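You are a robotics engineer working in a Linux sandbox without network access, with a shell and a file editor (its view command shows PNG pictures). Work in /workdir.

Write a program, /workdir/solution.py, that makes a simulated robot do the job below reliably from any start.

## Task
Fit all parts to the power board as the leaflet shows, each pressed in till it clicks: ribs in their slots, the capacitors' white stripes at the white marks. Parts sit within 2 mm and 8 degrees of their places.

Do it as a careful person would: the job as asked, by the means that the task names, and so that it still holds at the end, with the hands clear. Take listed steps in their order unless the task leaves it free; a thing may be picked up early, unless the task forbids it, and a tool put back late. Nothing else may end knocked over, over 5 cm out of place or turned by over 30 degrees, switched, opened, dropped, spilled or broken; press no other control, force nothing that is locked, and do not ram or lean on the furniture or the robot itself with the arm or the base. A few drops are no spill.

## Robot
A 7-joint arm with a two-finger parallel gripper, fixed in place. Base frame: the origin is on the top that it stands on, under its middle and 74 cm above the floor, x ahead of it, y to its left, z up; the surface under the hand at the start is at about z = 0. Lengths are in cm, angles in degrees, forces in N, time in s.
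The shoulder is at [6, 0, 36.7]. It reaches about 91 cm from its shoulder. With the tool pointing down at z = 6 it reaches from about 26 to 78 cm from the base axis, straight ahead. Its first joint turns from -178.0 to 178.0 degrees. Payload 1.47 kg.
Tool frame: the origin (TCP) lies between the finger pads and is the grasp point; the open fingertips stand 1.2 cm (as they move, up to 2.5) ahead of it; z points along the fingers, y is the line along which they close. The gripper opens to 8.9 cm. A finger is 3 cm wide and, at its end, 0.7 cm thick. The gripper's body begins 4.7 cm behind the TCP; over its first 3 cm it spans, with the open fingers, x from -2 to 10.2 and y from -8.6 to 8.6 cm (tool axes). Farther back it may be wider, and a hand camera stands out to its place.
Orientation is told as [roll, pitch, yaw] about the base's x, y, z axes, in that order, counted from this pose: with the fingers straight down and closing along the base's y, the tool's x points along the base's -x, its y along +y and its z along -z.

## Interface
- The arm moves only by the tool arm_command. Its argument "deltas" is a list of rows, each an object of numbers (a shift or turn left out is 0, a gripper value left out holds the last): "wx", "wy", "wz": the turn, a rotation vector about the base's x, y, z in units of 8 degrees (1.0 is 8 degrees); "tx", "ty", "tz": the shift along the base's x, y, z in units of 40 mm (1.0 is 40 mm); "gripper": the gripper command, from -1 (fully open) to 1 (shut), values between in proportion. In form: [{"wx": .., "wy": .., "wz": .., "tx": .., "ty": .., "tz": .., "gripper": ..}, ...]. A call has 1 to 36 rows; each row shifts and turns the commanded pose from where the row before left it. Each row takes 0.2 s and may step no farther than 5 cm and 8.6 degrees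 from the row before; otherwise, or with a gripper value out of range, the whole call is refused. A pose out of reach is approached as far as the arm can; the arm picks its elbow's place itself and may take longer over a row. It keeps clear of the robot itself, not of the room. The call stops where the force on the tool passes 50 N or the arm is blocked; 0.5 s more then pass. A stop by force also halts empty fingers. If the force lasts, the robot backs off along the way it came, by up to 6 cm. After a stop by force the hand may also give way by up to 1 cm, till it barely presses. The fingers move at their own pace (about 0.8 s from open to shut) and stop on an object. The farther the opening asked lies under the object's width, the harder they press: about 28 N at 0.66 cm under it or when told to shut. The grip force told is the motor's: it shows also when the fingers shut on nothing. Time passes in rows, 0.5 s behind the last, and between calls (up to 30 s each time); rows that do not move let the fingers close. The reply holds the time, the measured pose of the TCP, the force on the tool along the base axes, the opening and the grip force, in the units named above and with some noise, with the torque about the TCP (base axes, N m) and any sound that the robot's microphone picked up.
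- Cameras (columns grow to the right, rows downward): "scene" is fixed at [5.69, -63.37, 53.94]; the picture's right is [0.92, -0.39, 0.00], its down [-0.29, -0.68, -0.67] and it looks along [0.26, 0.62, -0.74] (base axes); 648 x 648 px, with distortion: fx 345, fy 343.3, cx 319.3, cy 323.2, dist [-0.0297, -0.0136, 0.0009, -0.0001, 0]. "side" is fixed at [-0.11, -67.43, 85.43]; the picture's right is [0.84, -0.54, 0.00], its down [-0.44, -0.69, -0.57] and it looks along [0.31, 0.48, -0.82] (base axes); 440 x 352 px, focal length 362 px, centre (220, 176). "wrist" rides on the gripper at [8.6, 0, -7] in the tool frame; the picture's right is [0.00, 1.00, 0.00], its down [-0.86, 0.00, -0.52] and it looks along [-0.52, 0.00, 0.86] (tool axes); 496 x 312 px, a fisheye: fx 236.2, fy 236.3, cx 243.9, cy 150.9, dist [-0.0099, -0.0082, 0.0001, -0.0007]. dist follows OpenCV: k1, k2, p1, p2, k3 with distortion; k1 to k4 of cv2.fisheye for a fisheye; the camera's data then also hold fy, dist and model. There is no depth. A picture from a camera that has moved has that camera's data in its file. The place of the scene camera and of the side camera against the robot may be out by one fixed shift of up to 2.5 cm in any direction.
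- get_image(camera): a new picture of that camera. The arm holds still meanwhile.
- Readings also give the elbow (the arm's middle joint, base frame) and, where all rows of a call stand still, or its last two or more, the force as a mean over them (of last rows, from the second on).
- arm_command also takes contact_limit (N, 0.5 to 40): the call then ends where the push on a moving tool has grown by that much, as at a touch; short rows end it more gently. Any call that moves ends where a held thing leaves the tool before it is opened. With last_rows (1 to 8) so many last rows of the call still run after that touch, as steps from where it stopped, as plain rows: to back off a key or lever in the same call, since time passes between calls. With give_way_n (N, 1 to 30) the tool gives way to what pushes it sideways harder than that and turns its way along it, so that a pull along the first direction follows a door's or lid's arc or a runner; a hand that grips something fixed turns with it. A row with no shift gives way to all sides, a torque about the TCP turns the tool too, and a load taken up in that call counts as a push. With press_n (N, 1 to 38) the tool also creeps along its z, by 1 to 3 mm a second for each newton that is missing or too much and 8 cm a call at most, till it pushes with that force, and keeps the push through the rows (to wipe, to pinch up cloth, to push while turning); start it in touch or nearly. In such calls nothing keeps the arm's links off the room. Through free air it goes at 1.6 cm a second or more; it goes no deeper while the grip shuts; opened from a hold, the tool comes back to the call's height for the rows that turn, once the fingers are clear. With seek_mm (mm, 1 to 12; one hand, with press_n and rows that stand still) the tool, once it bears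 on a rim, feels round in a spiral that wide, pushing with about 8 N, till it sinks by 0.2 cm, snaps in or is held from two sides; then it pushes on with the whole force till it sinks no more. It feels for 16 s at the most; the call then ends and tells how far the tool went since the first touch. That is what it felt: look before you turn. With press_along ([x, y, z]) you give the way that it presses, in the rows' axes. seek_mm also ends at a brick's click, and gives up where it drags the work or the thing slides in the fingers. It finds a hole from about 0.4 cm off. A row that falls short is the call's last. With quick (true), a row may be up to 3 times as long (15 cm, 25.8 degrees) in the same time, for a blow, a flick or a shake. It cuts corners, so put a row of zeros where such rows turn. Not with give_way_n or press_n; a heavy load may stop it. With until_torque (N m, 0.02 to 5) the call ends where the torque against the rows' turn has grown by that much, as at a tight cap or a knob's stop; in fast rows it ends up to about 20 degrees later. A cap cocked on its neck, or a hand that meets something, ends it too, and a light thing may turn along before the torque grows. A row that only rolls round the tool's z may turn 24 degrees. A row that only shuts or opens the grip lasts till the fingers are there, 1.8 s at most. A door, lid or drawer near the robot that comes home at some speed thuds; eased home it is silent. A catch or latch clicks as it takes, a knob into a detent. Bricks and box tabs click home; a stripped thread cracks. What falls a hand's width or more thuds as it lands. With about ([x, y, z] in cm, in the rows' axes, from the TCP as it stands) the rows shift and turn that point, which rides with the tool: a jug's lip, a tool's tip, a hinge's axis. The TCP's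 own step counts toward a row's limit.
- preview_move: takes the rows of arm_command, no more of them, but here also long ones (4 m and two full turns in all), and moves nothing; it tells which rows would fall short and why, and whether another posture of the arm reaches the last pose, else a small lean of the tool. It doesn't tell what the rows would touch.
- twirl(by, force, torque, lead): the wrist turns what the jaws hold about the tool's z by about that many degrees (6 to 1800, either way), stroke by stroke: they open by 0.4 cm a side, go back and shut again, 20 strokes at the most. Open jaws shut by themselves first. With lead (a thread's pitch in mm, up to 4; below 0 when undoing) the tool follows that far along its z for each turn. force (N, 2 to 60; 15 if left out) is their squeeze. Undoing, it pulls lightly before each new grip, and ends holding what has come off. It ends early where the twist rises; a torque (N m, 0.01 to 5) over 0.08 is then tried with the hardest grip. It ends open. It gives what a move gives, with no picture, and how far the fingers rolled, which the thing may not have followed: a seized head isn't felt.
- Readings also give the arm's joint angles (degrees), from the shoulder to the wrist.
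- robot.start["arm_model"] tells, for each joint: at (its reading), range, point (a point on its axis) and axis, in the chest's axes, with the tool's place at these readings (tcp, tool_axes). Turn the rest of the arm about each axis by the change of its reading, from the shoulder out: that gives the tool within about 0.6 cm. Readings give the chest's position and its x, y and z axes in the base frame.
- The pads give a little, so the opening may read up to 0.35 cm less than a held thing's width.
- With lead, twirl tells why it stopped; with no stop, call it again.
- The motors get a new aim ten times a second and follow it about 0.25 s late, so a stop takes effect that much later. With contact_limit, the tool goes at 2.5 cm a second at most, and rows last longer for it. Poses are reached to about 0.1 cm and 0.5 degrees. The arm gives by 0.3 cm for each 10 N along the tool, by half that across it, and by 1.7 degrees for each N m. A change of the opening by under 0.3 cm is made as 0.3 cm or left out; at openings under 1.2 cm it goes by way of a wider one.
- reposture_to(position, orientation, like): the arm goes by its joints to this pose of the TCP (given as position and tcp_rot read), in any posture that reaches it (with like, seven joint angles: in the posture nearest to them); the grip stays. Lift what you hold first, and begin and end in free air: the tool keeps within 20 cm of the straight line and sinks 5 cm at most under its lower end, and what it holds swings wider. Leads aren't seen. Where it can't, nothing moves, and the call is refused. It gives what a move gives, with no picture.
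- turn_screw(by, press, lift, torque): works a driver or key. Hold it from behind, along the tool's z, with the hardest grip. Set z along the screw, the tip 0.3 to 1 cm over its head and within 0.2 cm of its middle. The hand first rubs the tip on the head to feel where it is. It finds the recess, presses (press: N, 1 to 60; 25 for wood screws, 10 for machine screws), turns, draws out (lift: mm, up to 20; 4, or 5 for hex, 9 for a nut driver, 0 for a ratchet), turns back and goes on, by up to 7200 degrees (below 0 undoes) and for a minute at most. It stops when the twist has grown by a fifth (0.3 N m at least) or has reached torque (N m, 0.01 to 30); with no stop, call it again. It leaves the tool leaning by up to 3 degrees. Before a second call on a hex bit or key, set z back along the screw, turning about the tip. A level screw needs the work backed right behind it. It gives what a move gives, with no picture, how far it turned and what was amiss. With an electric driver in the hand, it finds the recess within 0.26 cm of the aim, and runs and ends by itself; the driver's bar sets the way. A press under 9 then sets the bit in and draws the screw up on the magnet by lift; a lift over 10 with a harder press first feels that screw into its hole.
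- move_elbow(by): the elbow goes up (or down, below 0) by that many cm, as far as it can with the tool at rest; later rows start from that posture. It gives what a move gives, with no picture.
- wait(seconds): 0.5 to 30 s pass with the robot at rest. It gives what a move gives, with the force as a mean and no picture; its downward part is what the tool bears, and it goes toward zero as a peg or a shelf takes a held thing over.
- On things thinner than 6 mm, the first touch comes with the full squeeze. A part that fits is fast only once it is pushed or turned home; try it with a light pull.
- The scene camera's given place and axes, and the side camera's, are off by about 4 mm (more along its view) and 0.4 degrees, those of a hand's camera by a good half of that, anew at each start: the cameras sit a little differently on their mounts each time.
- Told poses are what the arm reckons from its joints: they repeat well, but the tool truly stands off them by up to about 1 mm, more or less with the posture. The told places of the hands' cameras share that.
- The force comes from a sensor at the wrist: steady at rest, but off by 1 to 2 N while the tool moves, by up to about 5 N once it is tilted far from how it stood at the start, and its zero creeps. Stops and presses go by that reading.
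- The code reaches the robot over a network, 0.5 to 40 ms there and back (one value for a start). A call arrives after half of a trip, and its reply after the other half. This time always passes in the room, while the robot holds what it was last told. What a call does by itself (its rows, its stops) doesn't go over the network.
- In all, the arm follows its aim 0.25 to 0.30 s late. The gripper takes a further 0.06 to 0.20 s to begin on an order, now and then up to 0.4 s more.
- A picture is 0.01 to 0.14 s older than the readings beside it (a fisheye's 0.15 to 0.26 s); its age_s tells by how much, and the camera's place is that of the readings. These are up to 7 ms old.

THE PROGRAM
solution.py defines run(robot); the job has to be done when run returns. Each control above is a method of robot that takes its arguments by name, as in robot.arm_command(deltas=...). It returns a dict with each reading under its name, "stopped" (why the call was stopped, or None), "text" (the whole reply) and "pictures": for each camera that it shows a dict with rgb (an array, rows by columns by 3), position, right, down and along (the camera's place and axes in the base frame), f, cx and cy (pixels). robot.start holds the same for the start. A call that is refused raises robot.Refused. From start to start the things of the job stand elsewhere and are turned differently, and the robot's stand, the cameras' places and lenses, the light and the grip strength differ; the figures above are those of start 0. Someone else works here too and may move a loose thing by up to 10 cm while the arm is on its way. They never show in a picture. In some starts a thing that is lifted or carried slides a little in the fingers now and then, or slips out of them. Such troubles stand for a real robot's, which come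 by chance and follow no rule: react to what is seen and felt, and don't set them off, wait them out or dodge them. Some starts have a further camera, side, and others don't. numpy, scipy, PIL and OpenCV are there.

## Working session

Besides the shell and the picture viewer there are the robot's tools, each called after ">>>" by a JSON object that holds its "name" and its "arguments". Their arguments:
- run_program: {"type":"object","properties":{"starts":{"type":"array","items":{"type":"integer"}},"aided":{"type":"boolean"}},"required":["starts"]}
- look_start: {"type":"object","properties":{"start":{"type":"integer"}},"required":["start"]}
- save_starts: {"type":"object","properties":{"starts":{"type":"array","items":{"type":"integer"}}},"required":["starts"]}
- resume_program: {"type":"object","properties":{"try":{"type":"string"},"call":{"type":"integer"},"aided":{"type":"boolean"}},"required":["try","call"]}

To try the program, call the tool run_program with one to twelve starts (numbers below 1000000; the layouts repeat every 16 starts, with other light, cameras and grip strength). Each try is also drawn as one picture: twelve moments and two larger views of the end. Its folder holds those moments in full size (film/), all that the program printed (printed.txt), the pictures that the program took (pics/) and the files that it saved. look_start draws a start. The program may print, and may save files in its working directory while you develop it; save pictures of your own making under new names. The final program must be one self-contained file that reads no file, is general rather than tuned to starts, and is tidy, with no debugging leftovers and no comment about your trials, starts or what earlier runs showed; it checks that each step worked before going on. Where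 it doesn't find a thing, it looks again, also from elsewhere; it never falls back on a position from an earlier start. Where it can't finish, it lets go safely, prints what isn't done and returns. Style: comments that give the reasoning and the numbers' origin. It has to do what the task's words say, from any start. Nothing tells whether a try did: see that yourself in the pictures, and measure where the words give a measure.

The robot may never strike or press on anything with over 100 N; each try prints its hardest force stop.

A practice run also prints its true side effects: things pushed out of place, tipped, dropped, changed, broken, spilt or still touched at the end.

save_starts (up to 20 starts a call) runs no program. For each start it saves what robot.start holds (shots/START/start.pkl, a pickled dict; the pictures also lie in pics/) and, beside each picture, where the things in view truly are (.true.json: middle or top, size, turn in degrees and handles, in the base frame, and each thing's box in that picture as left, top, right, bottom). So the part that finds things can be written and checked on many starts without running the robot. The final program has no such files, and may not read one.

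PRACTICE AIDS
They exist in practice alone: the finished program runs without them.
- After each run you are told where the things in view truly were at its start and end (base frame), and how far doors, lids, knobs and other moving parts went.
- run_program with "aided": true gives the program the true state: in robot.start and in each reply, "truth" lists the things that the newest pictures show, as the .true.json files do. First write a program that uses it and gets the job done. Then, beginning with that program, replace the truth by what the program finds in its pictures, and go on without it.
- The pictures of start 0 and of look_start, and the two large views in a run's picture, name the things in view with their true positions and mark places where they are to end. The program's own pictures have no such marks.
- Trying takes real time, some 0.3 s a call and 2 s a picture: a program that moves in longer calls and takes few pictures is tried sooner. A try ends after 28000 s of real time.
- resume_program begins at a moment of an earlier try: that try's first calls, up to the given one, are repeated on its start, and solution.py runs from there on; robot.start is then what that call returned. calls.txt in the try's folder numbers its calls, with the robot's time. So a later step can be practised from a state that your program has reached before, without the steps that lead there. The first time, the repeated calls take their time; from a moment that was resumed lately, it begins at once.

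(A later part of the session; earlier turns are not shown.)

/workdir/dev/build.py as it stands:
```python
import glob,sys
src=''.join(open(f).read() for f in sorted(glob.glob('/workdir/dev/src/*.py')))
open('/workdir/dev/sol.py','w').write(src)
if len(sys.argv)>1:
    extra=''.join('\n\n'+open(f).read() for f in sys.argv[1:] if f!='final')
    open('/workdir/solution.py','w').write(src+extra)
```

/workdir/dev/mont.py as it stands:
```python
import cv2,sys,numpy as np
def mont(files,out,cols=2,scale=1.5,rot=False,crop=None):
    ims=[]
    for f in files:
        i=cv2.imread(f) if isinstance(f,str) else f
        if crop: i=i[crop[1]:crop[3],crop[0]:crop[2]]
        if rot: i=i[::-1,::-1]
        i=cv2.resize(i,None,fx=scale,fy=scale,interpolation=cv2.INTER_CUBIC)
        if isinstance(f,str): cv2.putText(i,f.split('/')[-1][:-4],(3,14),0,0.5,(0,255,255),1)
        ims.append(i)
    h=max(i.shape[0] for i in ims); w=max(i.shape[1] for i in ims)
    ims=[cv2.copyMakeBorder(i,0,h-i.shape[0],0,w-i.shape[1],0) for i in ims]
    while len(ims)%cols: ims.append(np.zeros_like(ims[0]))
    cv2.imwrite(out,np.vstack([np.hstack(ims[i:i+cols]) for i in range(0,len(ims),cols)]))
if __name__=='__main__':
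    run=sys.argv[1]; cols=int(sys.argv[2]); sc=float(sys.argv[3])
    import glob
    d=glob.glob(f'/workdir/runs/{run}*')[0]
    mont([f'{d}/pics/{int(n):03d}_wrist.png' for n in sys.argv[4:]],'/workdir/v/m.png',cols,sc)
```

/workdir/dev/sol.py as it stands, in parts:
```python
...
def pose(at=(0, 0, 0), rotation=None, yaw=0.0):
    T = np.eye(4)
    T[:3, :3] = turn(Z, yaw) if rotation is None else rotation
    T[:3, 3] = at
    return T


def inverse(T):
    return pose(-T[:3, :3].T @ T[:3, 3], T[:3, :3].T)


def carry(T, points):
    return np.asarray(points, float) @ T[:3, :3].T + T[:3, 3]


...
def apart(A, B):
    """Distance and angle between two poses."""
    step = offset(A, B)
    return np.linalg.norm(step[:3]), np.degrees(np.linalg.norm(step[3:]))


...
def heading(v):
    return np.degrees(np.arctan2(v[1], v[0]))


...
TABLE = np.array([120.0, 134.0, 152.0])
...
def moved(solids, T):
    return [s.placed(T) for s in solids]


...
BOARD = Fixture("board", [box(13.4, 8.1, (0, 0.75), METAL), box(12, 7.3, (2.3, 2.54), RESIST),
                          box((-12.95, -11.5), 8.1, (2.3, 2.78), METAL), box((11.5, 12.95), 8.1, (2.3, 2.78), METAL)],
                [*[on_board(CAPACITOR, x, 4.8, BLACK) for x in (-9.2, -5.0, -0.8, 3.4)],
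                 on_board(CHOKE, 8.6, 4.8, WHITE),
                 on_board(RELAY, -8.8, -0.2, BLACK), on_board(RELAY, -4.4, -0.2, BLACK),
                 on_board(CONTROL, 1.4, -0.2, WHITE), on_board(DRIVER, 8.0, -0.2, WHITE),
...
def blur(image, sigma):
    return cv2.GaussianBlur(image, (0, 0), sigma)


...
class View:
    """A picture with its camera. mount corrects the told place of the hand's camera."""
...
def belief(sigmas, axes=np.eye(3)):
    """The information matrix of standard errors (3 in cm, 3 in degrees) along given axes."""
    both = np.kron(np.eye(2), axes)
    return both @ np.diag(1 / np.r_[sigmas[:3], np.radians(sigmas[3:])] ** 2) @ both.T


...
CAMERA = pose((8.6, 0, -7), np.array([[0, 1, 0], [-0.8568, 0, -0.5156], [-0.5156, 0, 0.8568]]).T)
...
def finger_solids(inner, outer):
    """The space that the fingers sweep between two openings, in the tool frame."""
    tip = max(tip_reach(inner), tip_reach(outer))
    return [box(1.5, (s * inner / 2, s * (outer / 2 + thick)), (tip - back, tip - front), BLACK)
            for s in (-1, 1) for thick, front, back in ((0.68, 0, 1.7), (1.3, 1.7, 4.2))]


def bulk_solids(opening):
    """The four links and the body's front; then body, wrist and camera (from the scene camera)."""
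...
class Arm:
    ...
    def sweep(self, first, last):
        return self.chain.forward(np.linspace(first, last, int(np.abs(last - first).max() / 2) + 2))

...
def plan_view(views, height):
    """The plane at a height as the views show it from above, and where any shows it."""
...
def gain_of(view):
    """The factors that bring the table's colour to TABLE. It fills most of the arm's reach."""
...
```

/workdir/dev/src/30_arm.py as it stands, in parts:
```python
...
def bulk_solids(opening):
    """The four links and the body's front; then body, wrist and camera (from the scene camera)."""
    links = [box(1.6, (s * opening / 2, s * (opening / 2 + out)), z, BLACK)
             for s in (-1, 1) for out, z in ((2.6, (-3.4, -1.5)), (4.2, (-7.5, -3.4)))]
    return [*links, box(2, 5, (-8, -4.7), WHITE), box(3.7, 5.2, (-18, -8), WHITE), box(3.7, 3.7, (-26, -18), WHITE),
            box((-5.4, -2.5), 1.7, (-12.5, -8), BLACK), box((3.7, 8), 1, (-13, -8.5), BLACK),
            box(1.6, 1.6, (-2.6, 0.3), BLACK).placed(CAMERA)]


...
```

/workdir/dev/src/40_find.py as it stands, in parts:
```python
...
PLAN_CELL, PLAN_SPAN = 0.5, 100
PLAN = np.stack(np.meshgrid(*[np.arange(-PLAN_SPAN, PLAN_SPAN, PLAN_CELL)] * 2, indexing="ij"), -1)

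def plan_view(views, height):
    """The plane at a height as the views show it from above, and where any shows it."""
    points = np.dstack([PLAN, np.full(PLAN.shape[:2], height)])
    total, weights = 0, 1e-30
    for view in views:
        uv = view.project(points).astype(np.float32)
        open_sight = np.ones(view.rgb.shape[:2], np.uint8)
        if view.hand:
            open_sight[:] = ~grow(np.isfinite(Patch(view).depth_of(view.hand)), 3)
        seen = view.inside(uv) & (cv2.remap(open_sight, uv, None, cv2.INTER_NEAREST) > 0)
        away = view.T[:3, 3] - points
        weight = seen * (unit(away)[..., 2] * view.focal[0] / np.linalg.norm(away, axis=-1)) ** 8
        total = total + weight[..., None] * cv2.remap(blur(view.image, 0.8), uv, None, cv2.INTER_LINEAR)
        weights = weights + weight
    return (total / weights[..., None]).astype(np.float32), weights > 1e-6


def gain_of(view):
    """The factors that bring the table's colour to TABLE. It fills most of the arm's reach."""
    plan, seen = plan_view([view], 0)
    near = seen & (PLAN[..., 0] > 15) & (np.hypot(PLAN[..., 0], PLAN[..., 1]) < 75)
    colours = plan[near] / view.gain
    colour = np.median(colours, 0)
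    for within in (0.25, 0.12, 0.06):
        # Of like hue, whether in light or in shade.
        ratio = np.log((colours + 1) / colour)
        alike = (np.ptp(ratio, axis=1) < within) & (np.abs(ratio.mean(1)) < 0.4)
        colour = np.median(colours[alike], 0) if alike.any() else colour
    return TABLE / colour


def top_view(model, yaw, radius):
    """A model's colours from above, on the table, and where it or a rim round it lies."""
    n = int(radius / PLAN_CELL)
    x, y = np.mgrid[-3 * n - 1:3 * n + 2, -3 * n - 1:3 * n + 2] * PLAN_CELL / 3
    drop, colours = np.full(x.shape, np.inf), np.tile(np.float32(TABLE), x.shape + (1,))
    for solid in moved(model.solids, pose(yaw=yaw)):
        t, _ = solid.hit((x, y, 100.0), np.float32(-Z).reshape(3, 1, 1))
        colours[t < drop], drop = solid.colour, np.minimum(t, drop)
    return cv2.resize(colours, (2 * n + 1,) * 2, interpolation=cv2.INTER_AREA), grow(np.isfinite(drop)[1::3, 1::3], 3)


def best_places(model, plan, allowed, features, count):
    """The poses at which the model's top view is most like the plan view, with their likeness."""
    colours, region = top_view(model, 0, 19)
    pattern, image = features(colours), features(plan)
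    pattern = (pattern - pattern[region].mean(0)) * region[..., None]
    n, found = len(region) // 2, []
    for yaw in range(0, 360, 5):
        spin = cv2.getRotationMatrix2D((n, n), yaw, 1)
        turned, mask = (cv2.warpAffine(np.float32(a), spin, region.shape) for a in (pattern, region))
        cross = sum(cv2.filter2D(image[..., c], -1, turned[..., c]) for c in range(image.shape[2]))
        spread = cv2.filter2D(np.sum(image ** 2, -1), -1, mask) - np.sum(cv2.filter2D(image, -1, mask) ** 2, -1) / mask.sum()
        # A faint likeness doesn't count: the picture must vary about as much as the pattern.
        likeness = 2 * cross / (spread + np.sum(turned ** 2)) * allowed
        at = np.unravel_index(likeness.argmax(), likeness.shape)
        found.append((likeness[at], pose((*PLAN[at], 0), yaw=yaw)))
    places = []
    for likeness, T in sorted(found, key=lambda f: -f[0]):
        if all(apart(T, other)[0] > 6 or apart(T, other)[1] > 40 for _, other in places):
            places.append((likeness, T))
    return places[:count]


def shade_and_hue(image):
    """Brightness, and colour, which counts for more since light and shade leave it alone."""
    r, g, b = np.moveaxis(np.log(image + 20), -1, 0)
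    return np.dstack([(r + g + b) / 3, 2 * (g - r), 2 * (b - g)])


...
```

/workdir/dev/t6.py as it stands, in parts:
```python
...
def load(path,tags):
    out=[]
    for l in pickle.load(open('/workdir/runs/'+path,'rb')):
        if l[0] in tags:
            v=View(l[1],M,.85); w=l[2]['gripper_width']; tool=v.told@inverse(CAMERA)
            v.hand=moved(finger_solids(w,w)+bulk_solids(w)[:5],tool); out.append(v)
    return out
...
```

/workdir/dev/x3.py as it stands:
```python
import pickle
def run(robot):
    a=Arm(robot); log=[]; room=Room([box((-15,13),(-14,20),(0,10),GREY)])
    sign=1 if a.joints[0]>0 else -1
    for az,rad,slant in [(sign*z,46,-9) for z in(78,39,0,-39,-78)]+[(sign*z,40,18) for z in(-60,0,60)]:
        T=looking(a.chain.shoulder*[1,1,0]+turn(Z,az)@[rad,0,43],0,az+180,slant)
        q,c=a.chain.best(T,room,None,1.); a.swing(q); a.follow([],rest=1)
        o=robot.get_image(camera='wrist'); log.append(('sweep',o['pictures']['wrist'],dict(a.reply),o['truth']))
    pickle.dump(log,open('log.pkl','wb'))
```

>>> {"name": "run_program", "arguments": {"starts": [1,2,6,9,12,14], "aided": true}}

```text
start 1: the program ran to its end; ended at 29 s after 26 calls; force stops 0; side effects: none; picture: runs/009_start1/film.png
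truly, at the start (base frame, cm): capacitor middle [54.4, -17.1, 1.5], turned -5.0 degrees; capacitor middle [48.6, 0.7, 1.5], turned -70.0 degrees; capacitor middle [42.7, -18.3, 1.5], turned 123.0 degrees; capacitor middle [46.9, 5.3, 1.5], turned 160.0 degrees; ring choke middle [30.1, 5.1, 1.4], turned -157.0 degrees; relay middle [23.6, -5.3, 1.3], turned -45.0 degrees; relay middle [56.5, -6.0, 1.3], turned 100.0 degrees; control card middle [12.1, -47.9, 3.2], turned -112.0 degrees; driver card middle [14.6, -42.0, 3.2], turned -112.0 degrees; orange fuse middle [10.5, -40.3, 2.6], turned -112.0 degrees; orange fuse middle [4.3, -44.7, 2.6], turned -112.0 degrees; yellow fuse middle [8.0, -46.2, 2.6], turned -112.0 degrees; orange fuse middle [6.8, -38.8, 2.6], turned -112.0 degrees; short terminal block middle [10.9, -15.2, 0.8], turned 11.0 degrees; long terminal block middle [27.6, -34.6, 1.1], turned -131.0 degrees; kitting block middle [38.8, -2.1, 1.3], turned -136.0 degrees
truly, at the end (base frame, cm): capacitor middle [54.4, -17.1, 1.5], turned -5.0 degrees; capacitor middle [48.6, 0.7, 1.5], turned -70.0 degrees; capacitor middle [42.7, -18.3, 1.5], turned 123.0 degrees; capacitor middle [46.9, 5.3, 1.5], turned 160.0 degrees; ring choke middle [30.1, 5.1, 1.4], turned -157.0 degrees; relay middle [23.6, -5.3, 1.3], turned -45.0 degrees; relay middle [56.5, -6.0, 1.3], turned 100.0 degrees; control card middle [12.1, -47.9, 3.2], turned -112.0 degrees; driver card middle [14.6, -42.0, 3.2], turned -112.0 degrees; orange fuse middle [10.5, -40.3, 2.6], turned -112.0 degrees; orange fuse middle [4.3, -44.7, 2.6], turned -112.0 degrees; yellow fuse middle [8.0, -46.2, 2.6], turned -112.0 degrees; orange fuse middle [6.8, -38.8, 2.6], turned -112.0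 degrees; short terminal block middle [10.9, -15.2, 0.8], turned 11.0 degrees; long terminal block middle [27.6, -34.6, 1.1], turned -131.0 degrees; power board leaflet middle [41.8, -40.4, 13.3], turned -135.0 degrees

start 2: the program ran to its end; ended at 28 s after 26 calls; force stops 0; side effects: none; picture: runs/009_start2/film.png
truly, at the start (base frame, cm): capacitor middle [65.6, -43.0, 1.5], turned 20.0 degrees; capacitor middle [48.6, -51.8, 1.5], turned -178.0 degrees; capacitor middle [48.6, -47.0, 1.5], turned -125.0 degrees; capacitor middle [54.2, -17.5, 1.5], turned 87.0 degrees; ring choke middle [63.4, -51.9, 0.9], turned -81.0 degrees; relay middle [36.1, -24.6, 1.6], turned 81.0 degrees; relay middle [35.5, -15.0, 1.3], turned -170.0 degrees; control card middle [-1.1, -30.2, 3.2], turned 153.0 degrees; driver card middle [4.7, -33.1, 3.2], turned 153.0 degrees; orange fuse middle [6.7, -29.2, 2.6], turned 153.0 degrees; orange fuse middle [2.8, -22.7, 2.6], turned 153.0 degrees; yellow fuse middle [0.9, -26.3, 2.6], turned 153.0 degrees; orange fuse middle [8.5, -25.6, 2.6], turned 153.0 degrees; short terminal block middle [-3.4, -24.9, 1.3], turned -99.0 degrees; long terminal block middle [22.2, -18.5, 0.8], turned -92.0 degrees
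truly, at the end (base frame, cm): capacitor middle [65.6, -43.0, 1.5], turned 20.0 degrees; capacitor middle [48.6, -51.8, 1.5], turned -178.0 degrees; capacitor middle [48.6, -47.0, 1.5], turned -125.0 degrees; capacitor middle [54.2, -17.5, 1.5], turned 87.0 degrees; ring choke middle [63.4, -51.9, 0.9], turned -81.0 degrees; relay middle [36.1, -24.6, 1.6], turned 81.0 degrees; relay middle [35.5, -15.0, 1.3], turned -170.0 degrees; control card middle [-1.1, -30.2, 3.2], turned 153.0 degrees; driver card middle [4.7, -33.1, 3.2], turned 153.0 degrees; orange fuse middle [6.7, -29.2, 2.6], turned 153.0 degrees; orange fuse middle [2.8, -22.7, 2.6], turned 153.0 degrees; yellow fuse middle [0.9, -26.3, 2.6], turned 153.0 degrees; orange fuse middle [8.5, -25.6, 2.6], turned 153.0 degrees; short terminal block middle [-3.4, -24.9, 1.3], turned -99.0 degrees; long terminal block middle [22.2, -18.5, 0.8], turned -92.0 degrees; power board leaflet middle [20.8, -53.9, 13.3], turned 172.0 degrees

start 6: the program ran to its end; ended at 22 s after 24 calls; force stops 0; side effects: none; picture: runs/009_start6/film.png
truly, at the start (base frame, cm): capacitor middle [71.7, -44.4, 1.5], turned 17.0 degrees; capacitor middle [66.1, -50.9, 1.5], turned -19.0 degrees; capacitor middle [53.4, -45.5, 1.5], turned -71.0 degrees; capacitor middle [76.5, -32.4, 1.5], turned -45.0 degrees; ring choke middle [54.4, -22.7, 1.5], turned -147.0 degrees; relay middle [65.9, -21.7, 1.6], turned 12.0 degrees; relay middle [44.5, -20.7, 1.3], turned -83.0 degrees; control card middle [10.8, -30.5, 3.2], turned -153.0 degrees; driver card middle [16.5, -27.7, 3.2], turned -153.0 degrees; orange fuse middle [14.5, -23.7, 2.6], turned -153.0 degrees; orange fuse middle [7.0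, -23.0, 2.6], turned -153.0 degrees; yellow fuse middle [8.8, -26.6, 2.6], turned -153.0 degrees; orange fuse middle [12.7, -20.1, 2.6], turned -153.0 degrees; short terminal block middle [17.1, -31.3, 1.4], turned 79.0 degrees; long terminal block middle [4.2, -56.7, 0.8], turned -5.0 degrees; copper winding middle [-6.5, -31.3, 0.7], turned -180.0 degrees
truly, at the end (base frame, cm): capacitor middle [71.7, -44.4, 1.5], turned 17.0 degrees; capacitor middle [66.1, -50.9, 1.5], turned -19.0 degrees; capacitor middle [53.4, -45.5, 1.5], turned -71.0 degrees; capacitor middle [76.5, -32.4, 1.5], turned -45.0 degrees; ring choke middle [54.4, -22.7, 1.5], turned -147.0 degrees; relay middle [65.9, -21.7, 1.6], turned 12.0 degrees; relay middle [44.5, -20.7, 1.3], turned -83.0 degrees; control card middle [10.8, -30.5, 3.2], turned -153.0 degrees; driver card middle [16.5, -27.7, 3.2], turned -153.0 degrees; orange fuse middle [14.5, -23.7, 2.6], turned -153.0 degrees; orange fuse middle [7.0, -23.0, 2.6], turned -153.0 degrees; yellow fuse middle [8.8, -26.6, 2.6], turned -153.0 degrees; orange fuse middle [12.7, -20.1, 2.6], turned -153.0 degrees; short terminal block middle [17.1, -31.3, 1.4], turned 79.0 degrees; long terminal block middle [4.2, -56.7, 0.8], turned -5.0 degrees; kitting block middle [10.7, -23.3, 1.4], turned -153.0 degrees

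start 9: the program ran to its end; ended at 23 s after 24 calls; force stops 0; side effects: none; picture: runs/009_start9/film.png
truly, at the start (base frame, cm): capacitor middle [32.1, 66.6, 1.5], turned 57.0 degrees; capacitor middle [39.0, 54.8, 3.4], turned -145.0 degrees; capacitor middle [35.0, 46.2, 1.5], turned -90.0 degrees; capacitor middle [25.4, 69.7, 1.5], turned -100.0 degrees; ring choke middle [22.3, 28.9, 0.9], turned 89.0 degrees; relay middle [12.8, 57.0, 1.3], turned -53.0 degrees; relay middle [19.4, 39.2, 1.3], turned -68.0 degrees; control card middle [37.6, 4.7, 3.2], turned -97.0 degrees; driver card middle [38.4, 11.0, 3.2], turned -97.0 degrees; orange fuse middle [34.0, 11.6, 2.6], turned -97.0 degrees; orange fuse middle [29.2, 5.7, 2.6], turned -97.0 degrees; yellow fuse middle [33.2, 5.2, 2.6], turned -97.0 degrees; orange fuse middle [30.0, 12.1, 2.6], turned -97.0 degrees; short terminal block middle [22.5, 19.5, 0.8], turned -173.0 degrees; long terminal block middle [41.2, -5.6, 0.8], turned -28.0 degrees; kitting block middle [32.8, 54.8, 1.3], turned -90.0 degrees
truly, at the end (base frame, cm): capacitor middle [32.1, 66.6, 1.5], turned 57.0 degrees; capacitor middle [39.0, 54.8, 3.4], turned -145.0 degrees; capacitor middle [35.0, 46.2, 1.5], turned -90.0 degrees; capacitor middle [25.4, 69.7, 1.5], turned -100.0 degrees; ring choke middle [22.3, 28.9, 0.9], turned 89.0 degrees; relay middle [12.8, 57.0, 1.3], turned -53.0 degrees; relay middle [19.4, 39.2, 1.3], turned -68.0 degrees; control card middle [37.6, 4.7, 3.2], turned -97.0 degrees; driver card middle [38.4, 11.0, 3.2], turned -97.0 degrees; orange fuse middle [34.0, 11.6, 2.6], turned -97.0 degrees; orange fuse middle [29.2, 5.7, 2.6], turned -97.0 degrees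; yellow fuse middle [33.2, 5.2, 2.6], turned -97.0 degrees; orange fuse middle [30.0, 12.1, 2.6], turned -97.0 degrees; short terminal block middle [22.5, 19.5, 0.8], turned -173.0 degrees; long terminal block middle [41.2, -5.6, 0.8], turned -28.0 degrees; kitting block middle [31.5, 8.6, 1.4], turned -97.0 degrees

start 12: the program ran to its end; ended at 27 s after 24 calls; force stops 0; side effects: none; picture: runs/009_start12/film.png
truly, at the start (base frame, cm): capacitor middle [15.1, 56.3, 1.5], turned 73.0 degrees; capacitor middle [23.6, 45.2, 1.5], turned 41.0 degrees; capacitor middle [22.8, 37.6, 2.1], turned 49.0 degrees; capacitor middle [14.1, 30.2, 3.4], turned -20.0 degrees; ring choke middle [25.8, 14.8, 0.9], turned -171.0 degrees; relay middle [34.4, 21.2, 1.3], turned -179.0 degrees; relay middle [23.9, 31.2, 1.7], turned -21.0 degrees; control card middle [64.6, 32.5, 3.2], turned 4.0 degrees; driver card middle [58.2, 32.1, 3.2], turned 4.0 degrees; orange fuse middle [58.5, 27.6, 2.6], turned 4.0 degrees; orange fuse middle [65.2, 24.1, 2.6], turned 4.0 degrees; yellow fuse middle [64.9, 28.1, 2.6], turned 4.0 degrees; orange fuse middle [58.8, 23.6, 2.6], turned 4.0 degrees; short terminal block middle [57.0, 15.6, 1.4], turned 175.0 degrees; long terminal block middle [72.8, 27.0, 0.8], turned 105.0 degrees; power board leaflet middle [46.4, 55.0, 13.3], turned 2.0 degrees
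truly, at the end (base frame, cm): capacitor middle [15.1, 56.3, 1.5], turned 73.0 degrees; capacitor middle [23.6, 45.2, 1.5], turned 41.0 degrees; capacitor middle [22.8, 37.6, 2.1], turned 49.0 degrees; capacitor middle [14.1, 30.2, 3.4], turned -20.0 degrees; ring choke middle [25.8, 14.8, 0.9], turned -171.0 degrees; relay middle [34.4, 21.2, 1.3], turned -179.0 degrees; relay middle [23.9, 31.2, 1.7], turned -21.0 degrees; control card middle [64.6, 32.5, 3.2], turned 4.0 degrees; driver card middle [58.2, 32.1, 3.2], turned 4.0 degrees; orange fuse middle [58.5, 27.6, 2.6], turned 4.0 degrees; orange fuse middle [65.2, 24.1, 2.6], turned 4.0 degrees; yellow fuse middle [64.9, 28.1, 2.6], turned 4.0 degrees; orange fuse middle [58.8, 23.6, 2.6], turned 4.0 degrees; short terminal block middle [57.0, 15.6, 1.4], turned 175.0 degrees; long terminal block middle [72.8, 27.0, 0.8], turned 105.0 degrees; kitting block middle [15.2, 32.8, 1.3], turned 0.0 degrees

start 14: the program ran to its end; ended at 27 s after 25 calls; force stops 0; side effects: none; picture: runs/009_start14/film.png
truly, at the start (base frame, cm): capacitor middle [59.0, -57.6, 1.5], turned -27.0 degrees; capacitor middle [57.9, -51.0, 1.5], turned -86.0 degrees; capacitor middle [51.5, -42.0, 1.5], turned 178.0 degrees; capacitor middle [72.7, -20.4, 1.5], turned -10.0 degrees; ring choke middle [31.2, -24.0, 0.9], turned -74.0 degrees; relay middle [60.2, -13.4, 1.3], turned 39.0 degrees; relay middle [54.1, -10.3, 1.3], turned 154.0 degrees; control card middle [11.8, -33.1, 3.2], turned 179.0 degrees; driver card middle [18.2, -33.3, 3.2], turned 179.0 degrees; orange fuse middle [18.3, -28.8, 2.6], turned 179.0 degrees; orange fuse middle [12.0, -24.7, 2.6], turned 179.0 degrees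; yellow fuse middle [11.9, -28.7, 2.6], turned 179.0 degrees; orange fuse middle [18.4, -24.9, 2.6], turned 179.0 degrees; short terminal block middle [28.0, -16.0, 0.8], turned -173.0 degrees; long terminal block middle [17.1, -37.6, 1.3], turned 154.0 degrees
truly, at the end (base frame, cm): capacitor middle [59.0, -57.6, 1.5], turned -27.0 degrees; capacitor middle [57.9, -51.0, 1.5], turned -86.0 degrees; capacitor middle [51.5, -42.0, 1.5], turned 178.0 degrees; capacitor middle [72.7, -20.4, 1.5], turned -10.0 degrees; ring choke middle [31.2, -24.0, 0.9], turned -74.0 degrees; relay middle [60.2, -13.4, 1.3], turned 39.0 degrees; relay middle [54.1, -10.3, 1.3], turned 154.0 degrees; control card middle [11.8, -33.1, 3.2], turned 179.0 degrees; driver card middle [18.2, -33.3, 3.2], turned 179.0 degrees; orange fuse middle [18.3, -28.8, 2.6], turned 179.0 degrees; orange fuse middle [12.0, -24.7, 2.6], turned 179.0 degrees; yellow fuse middle [11.9, -28.7, 2.6], turned 179.0 degrees; orange fuse middle [18.4, -24.9, 2.6], turned 179.0 degrees; short terminal block middle [28.0, -16.0, 0.8], turned -173.0 degrees; long terminal block middle [17.1, -37.6, 1.3], turned 154.0 degrees
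```

```bash
cd /workdir/dev
cat >> t_util.py <<'E'
def loadviews(path,tags=None,M=np.eye(4),gain=1.):
    out=[]
    for l in pickle.load(open('/workdir/runs/'+path,'rb')):
        if tags is None or l[0] in tags:
            v=View(l[1],M,gain); w=l[2]['gripper_width']; tool=v.told@inverse(CAMERA)
            v.hand=moved(finger_solids(w,w)+bulk_solids(w)[:5],tool); v.truth=l[3] if len(l)>3 else []; v.tag=l[0]; out.append(v)
    return out
E
cat > t8.py <<'E'
from t_util import *
ims=[]
for s in (1,2,6,9,12,14):
    V=loadviews(f'009_start{s}/log.pkl'); G=np.array([gain_of(v) for v in V]); print(s,np.round(G[:,1],2),np.round(G[:,2]/G[:,0],2))
    for v in V: v.gain=np.median(G,0)
    plan,seen=plan_view(V,1); plan[~seen]=0
    ims.append(plan[140:390,30:370][::-1,::-1,::-1].clip(0,255).astype(np.uint8))
mont(ims,'/workdir/v/m.png',3,1.4)
E
python3 t8.py
```

```text
1 [1.57 1.23 1.28 1.24 2.47 1.23 1.25 1.32] [0.98 0.97 0.97 0.97 1.04 0.97 0.98 1.  ]
2 [1.08 0.99 1.19 2.71 1.87 0.96 0.98 0.87] [1.1  1.1  1.08 1.14 1.16 1.09 1.09 1.11]
6 [1.11 0.92 0.89 2.15 1.8  2.07 1.   0.89] [0.83 0.83 0.83 0.84 0.85 0.85 0.82 0.83]
9 [1.26 1.1  1.29 1.36 1.43 1.28 1.2  1.09] [0.99 1.   0.99 0.98 0.97 0.98 0.98 0.98]
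12 [1.21 1.12 1.01 2.62 2.78 1.27 1.14 1.11] [0.92 0.91 0.92 0.92 0.88 1.   0.91 0.91]
14 [2.47 2.57 1.29 1.03 1.23 1.03 1.17 1.01] [0.98 0.98 0.95 0.96 0.97 0.97 0.95 0.96]
```

View /workdir/v/m.png

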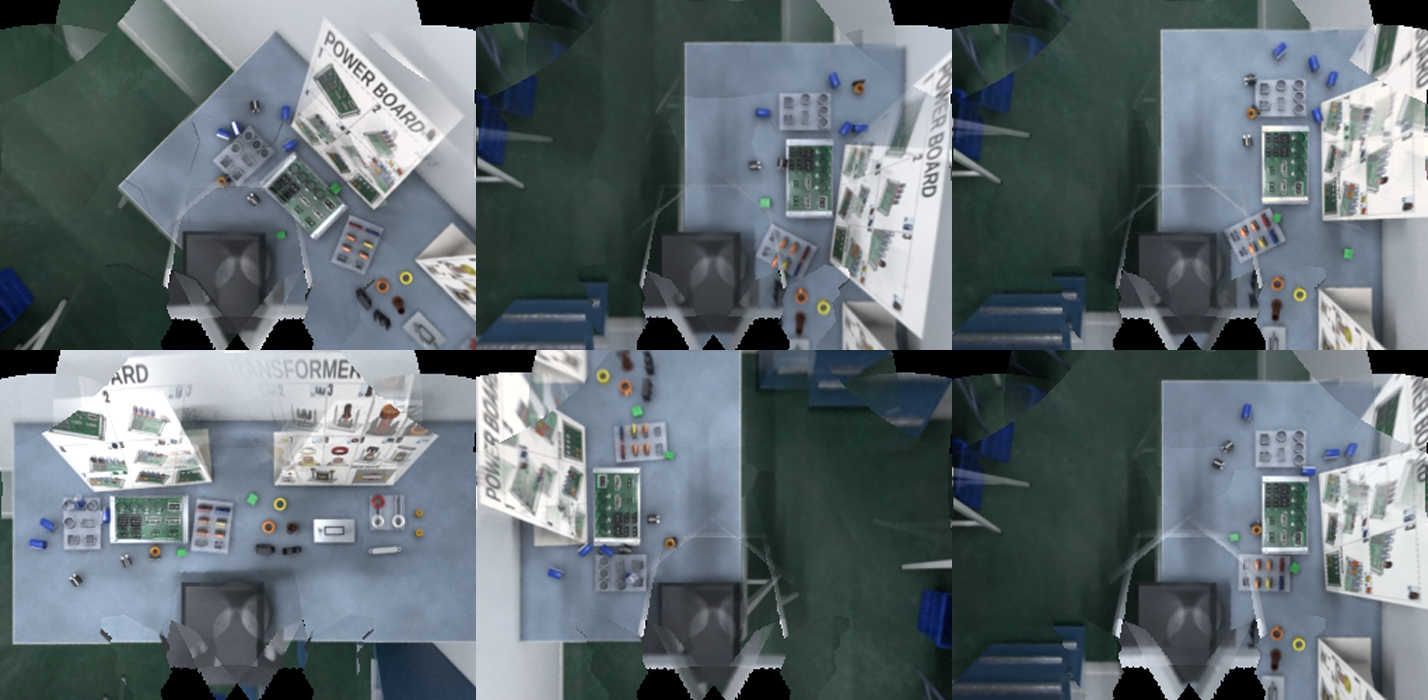

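```bash
cd /workdir/dev && sed -i 's/return \[\*links, box(2, 5, (-8, -4.7), WHITE)/return [*links, box(2.5, 5.5, (-8, -4.7), WHITE)/' src/30_arm.py && python3 - <<'E'
s=open('src/40_find.py').read()
a=s.index('def gain_of'); b=s.index('def top_view')
s=s[:a]+'''def table_gain(views, board):
    """The factors that bring the table's colour, the commonest round the board, to TABLE."""
    plan, seen = plan_view(views, 0)
    x, y, _ = np.moveaxis(carry(inverse(board), PLAN), -1, 0)
    colours = plan[seen & (np.abs(x) < 40) & (y > -25) & (y < 10) & ((np.abs(x) > 15) | (y < -10))]
    colour = np.median(colours, 0)
    for within in (0.2, 0.1, 0.06):
        ratio = np.log((colours + 1) / colour)
        alike = (np.ptp(ratio, axis=1) < within) & (np.abs(ratio.mean(1)) < 0.4)     # in light or shade
        colour = np.median(colours[alike], 0) if alike.any() else colour
    return views[0].gain * TABLE / colour


'''+s[b:]
s=s.replace('''PLAN = np.stack(np.meshgrid(*[np.arange(-PLAN_SPAN, PLAN_SPAN, PLAN_CELL)] * 2, indexing="ij"), -1)''','''PLAN = np.stack(np.meshgrid(*[np.arange(-PLAN_SPAN, PLAN_SPAN, PLAN_CELL)] * 2, [0.0], indexing="ij"), -1)[:, :, 0]''')
s=s.replace("points = np.dstack([PLAN, np.full(PLAN.shape[:2], height)])","points = PLAN + height * Z")
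a=s.index('def best_places'); b=s.index('def shade_and_hue')
s=s[:a]+'''def best_places(model, plan, allowed, count):
    """The poses at which the model's top view is most like the plan view, with their likeness."""
    colours, region = top_view(model, 19)
    n, (i, j) = len(region) // 2, np.nonzero(allowed)
    window = np.s_[max(i.min() - n, 0):i.max() + n, max(j.min() - n, 0):j.max() + n]
    pattern, image = shade_and_hue(colours), shade_and_hue(plan[window])
    pattern, found = (pattern - pattern[region].mean(0)) * region[..., None], []
    for yaw in range(0, 360, 4):
        spin = cv2.getRotationMatrix2D((n, n), yaw, 1)
        turned, mask = (cv2.warpAffine(np.float32(a), spin, region.shape) for a in (pattern, region))
        cross = sum(cv2.filter2D(image[..., c], -1, turned[..., c]) for c in range(3))
        spread = cv2.filter2D(np.sum(image ** 2, -1), -1, mask)
        spread -= np.sum(cv2.filter2D(image, -1, mask) ** 2, -1) / mask.sum()
        # A faint likeness counts for less: the picture should vary about as much as the pattern.
        likeness = 2 * cross / (spread + np.sum(turned ** 2)) * allowed[window]
        at = np.unravel_index(likeness.argmax(), likeness.shape)
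        found.append((likeness[at], pose(PLAN[window][at], yaw=yaw)))
    places = []
    for likeness, T in sorted(found, key=lambda f: -f[0]):
        if all(apart(T, other)[0] > 6 or apart(T, other)[1] > 40 for _, other in places):
            places.append((likeness, T))
    return places[:count]


def shade_and_hue(image):
    """Fine detail of brightness, and colour: what glare and shade change least."""
    r, g, b = np.moveaxis(np.log(image + 20), -1, 0)
    return np.dstack([g - 0.8 * blur(g, 4), 2 * (g - r), 2 * (b - g)])


FLAT = belief([100, 100, 0.02, 0.05, 0.05, 1000])       # what stands on the table
'''
s=s.replace("def top_view(model, yaw, radius):","def top_view(model, radius):").replace("for solid in moved(model.solids, pose(yaw=yaw)):","for solid in model.solids:")
open('src/40_find.py','w').write(s)
E
python3 build.py; cat > t8.py <<'E'
from t_util import *
for s in (1,2,6,9,12,14):
    V=loadviews(f'009_start{s}/log.pkl'); o=[]; t=time.time()
    for v in V:
        plan,seen=plan_view([v],2.8); plan[~seen]=plan[seen].mean(0)
        near=np.linalg.norm(PLAN-v.T[:3,3]*[1,1,0],axis=-1)<35
        P=best_places(BOARD,plan,seen&near,2)
        o.append('%.2f(%d,%d,%d)/%.2f'%(P[0][0],*P[0][1][:2,3],heading(P[0][1][:3,0]),P[1][0]))
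    print(s,' '.join(o),'%.1f'%(time.time()-t))
E
python3 t8.py
```

```text
1 0.23(24,-24,-136)/0.21 0.31(24,-24,-136)/0.23 0.30(65,14,-44)/0.29 0.33(53,28,-44)/0.32 0.26(46,43,-136)/0.25 0.37(46,34,-44)/0.36 0.40(25,-23,-136)/0.30 0.36(24,-24,-136)/0.25 11.2
2 0.16(44,-62,-15)/0.16 0.53(31,-34,176)/0.44 0.35(85,-11,-87)/0.34 0.18(57,54,-8)/0.17 0.23(-3,57,92)/0.21 0.27(2,58,-87)/0.27 0.43(32,-32,-176)/0.38 0.47(31,-34,180)/0.34 11.5
6 0.21(36,-37,-4)/0.20 0.56(36,-34,176)/0.44 0.22(85,-11,-55)/0.22 0.18(59,54,-12)/0.18 0.21(-2,57,92)/0.20 0.28(3,60,-44)/0.27 0.61(36,-33,176)/0.51 0.50(36,-34,180)/0.35 11.5
9 0.25(-16,55,92)/0.24 0.37(34,31,-91)/0.29 0.12(44,-3,-87)/0.11 0.09(55,-21,88)/0.09 0.18(-19,-48,164)/0.16 0.17(-8,-31,-104)/0.16 0.56(34,31,-87)/0.42 0.69(34,31,-91)/0.49 11.3
12 0.39(39,34,-4)/0.30 0.56(39,34,0)/0.39 0.32(44,34,-4)/0.31 0.31(74,-20,-4)/0.30 0.19(49,-55,-87)/0.18 0.27(58,-24,-87)/0.26 0.63(39,34,-4)/0.49 0.53(39,34,-4)/0.39 11.3
14 0.21(-1,56,88)/0.20 0.19(29,24,128)/0.19 0.24(85,-11,-55)/0.21 0.54(36,-34,176)/0.43 0.22(35,-37,-4)/0.21 0.48(35,-34,180)/0.35 0.63(36,-33,176)/0.51 0.28(4,59,-44)/0.27 11.1
```

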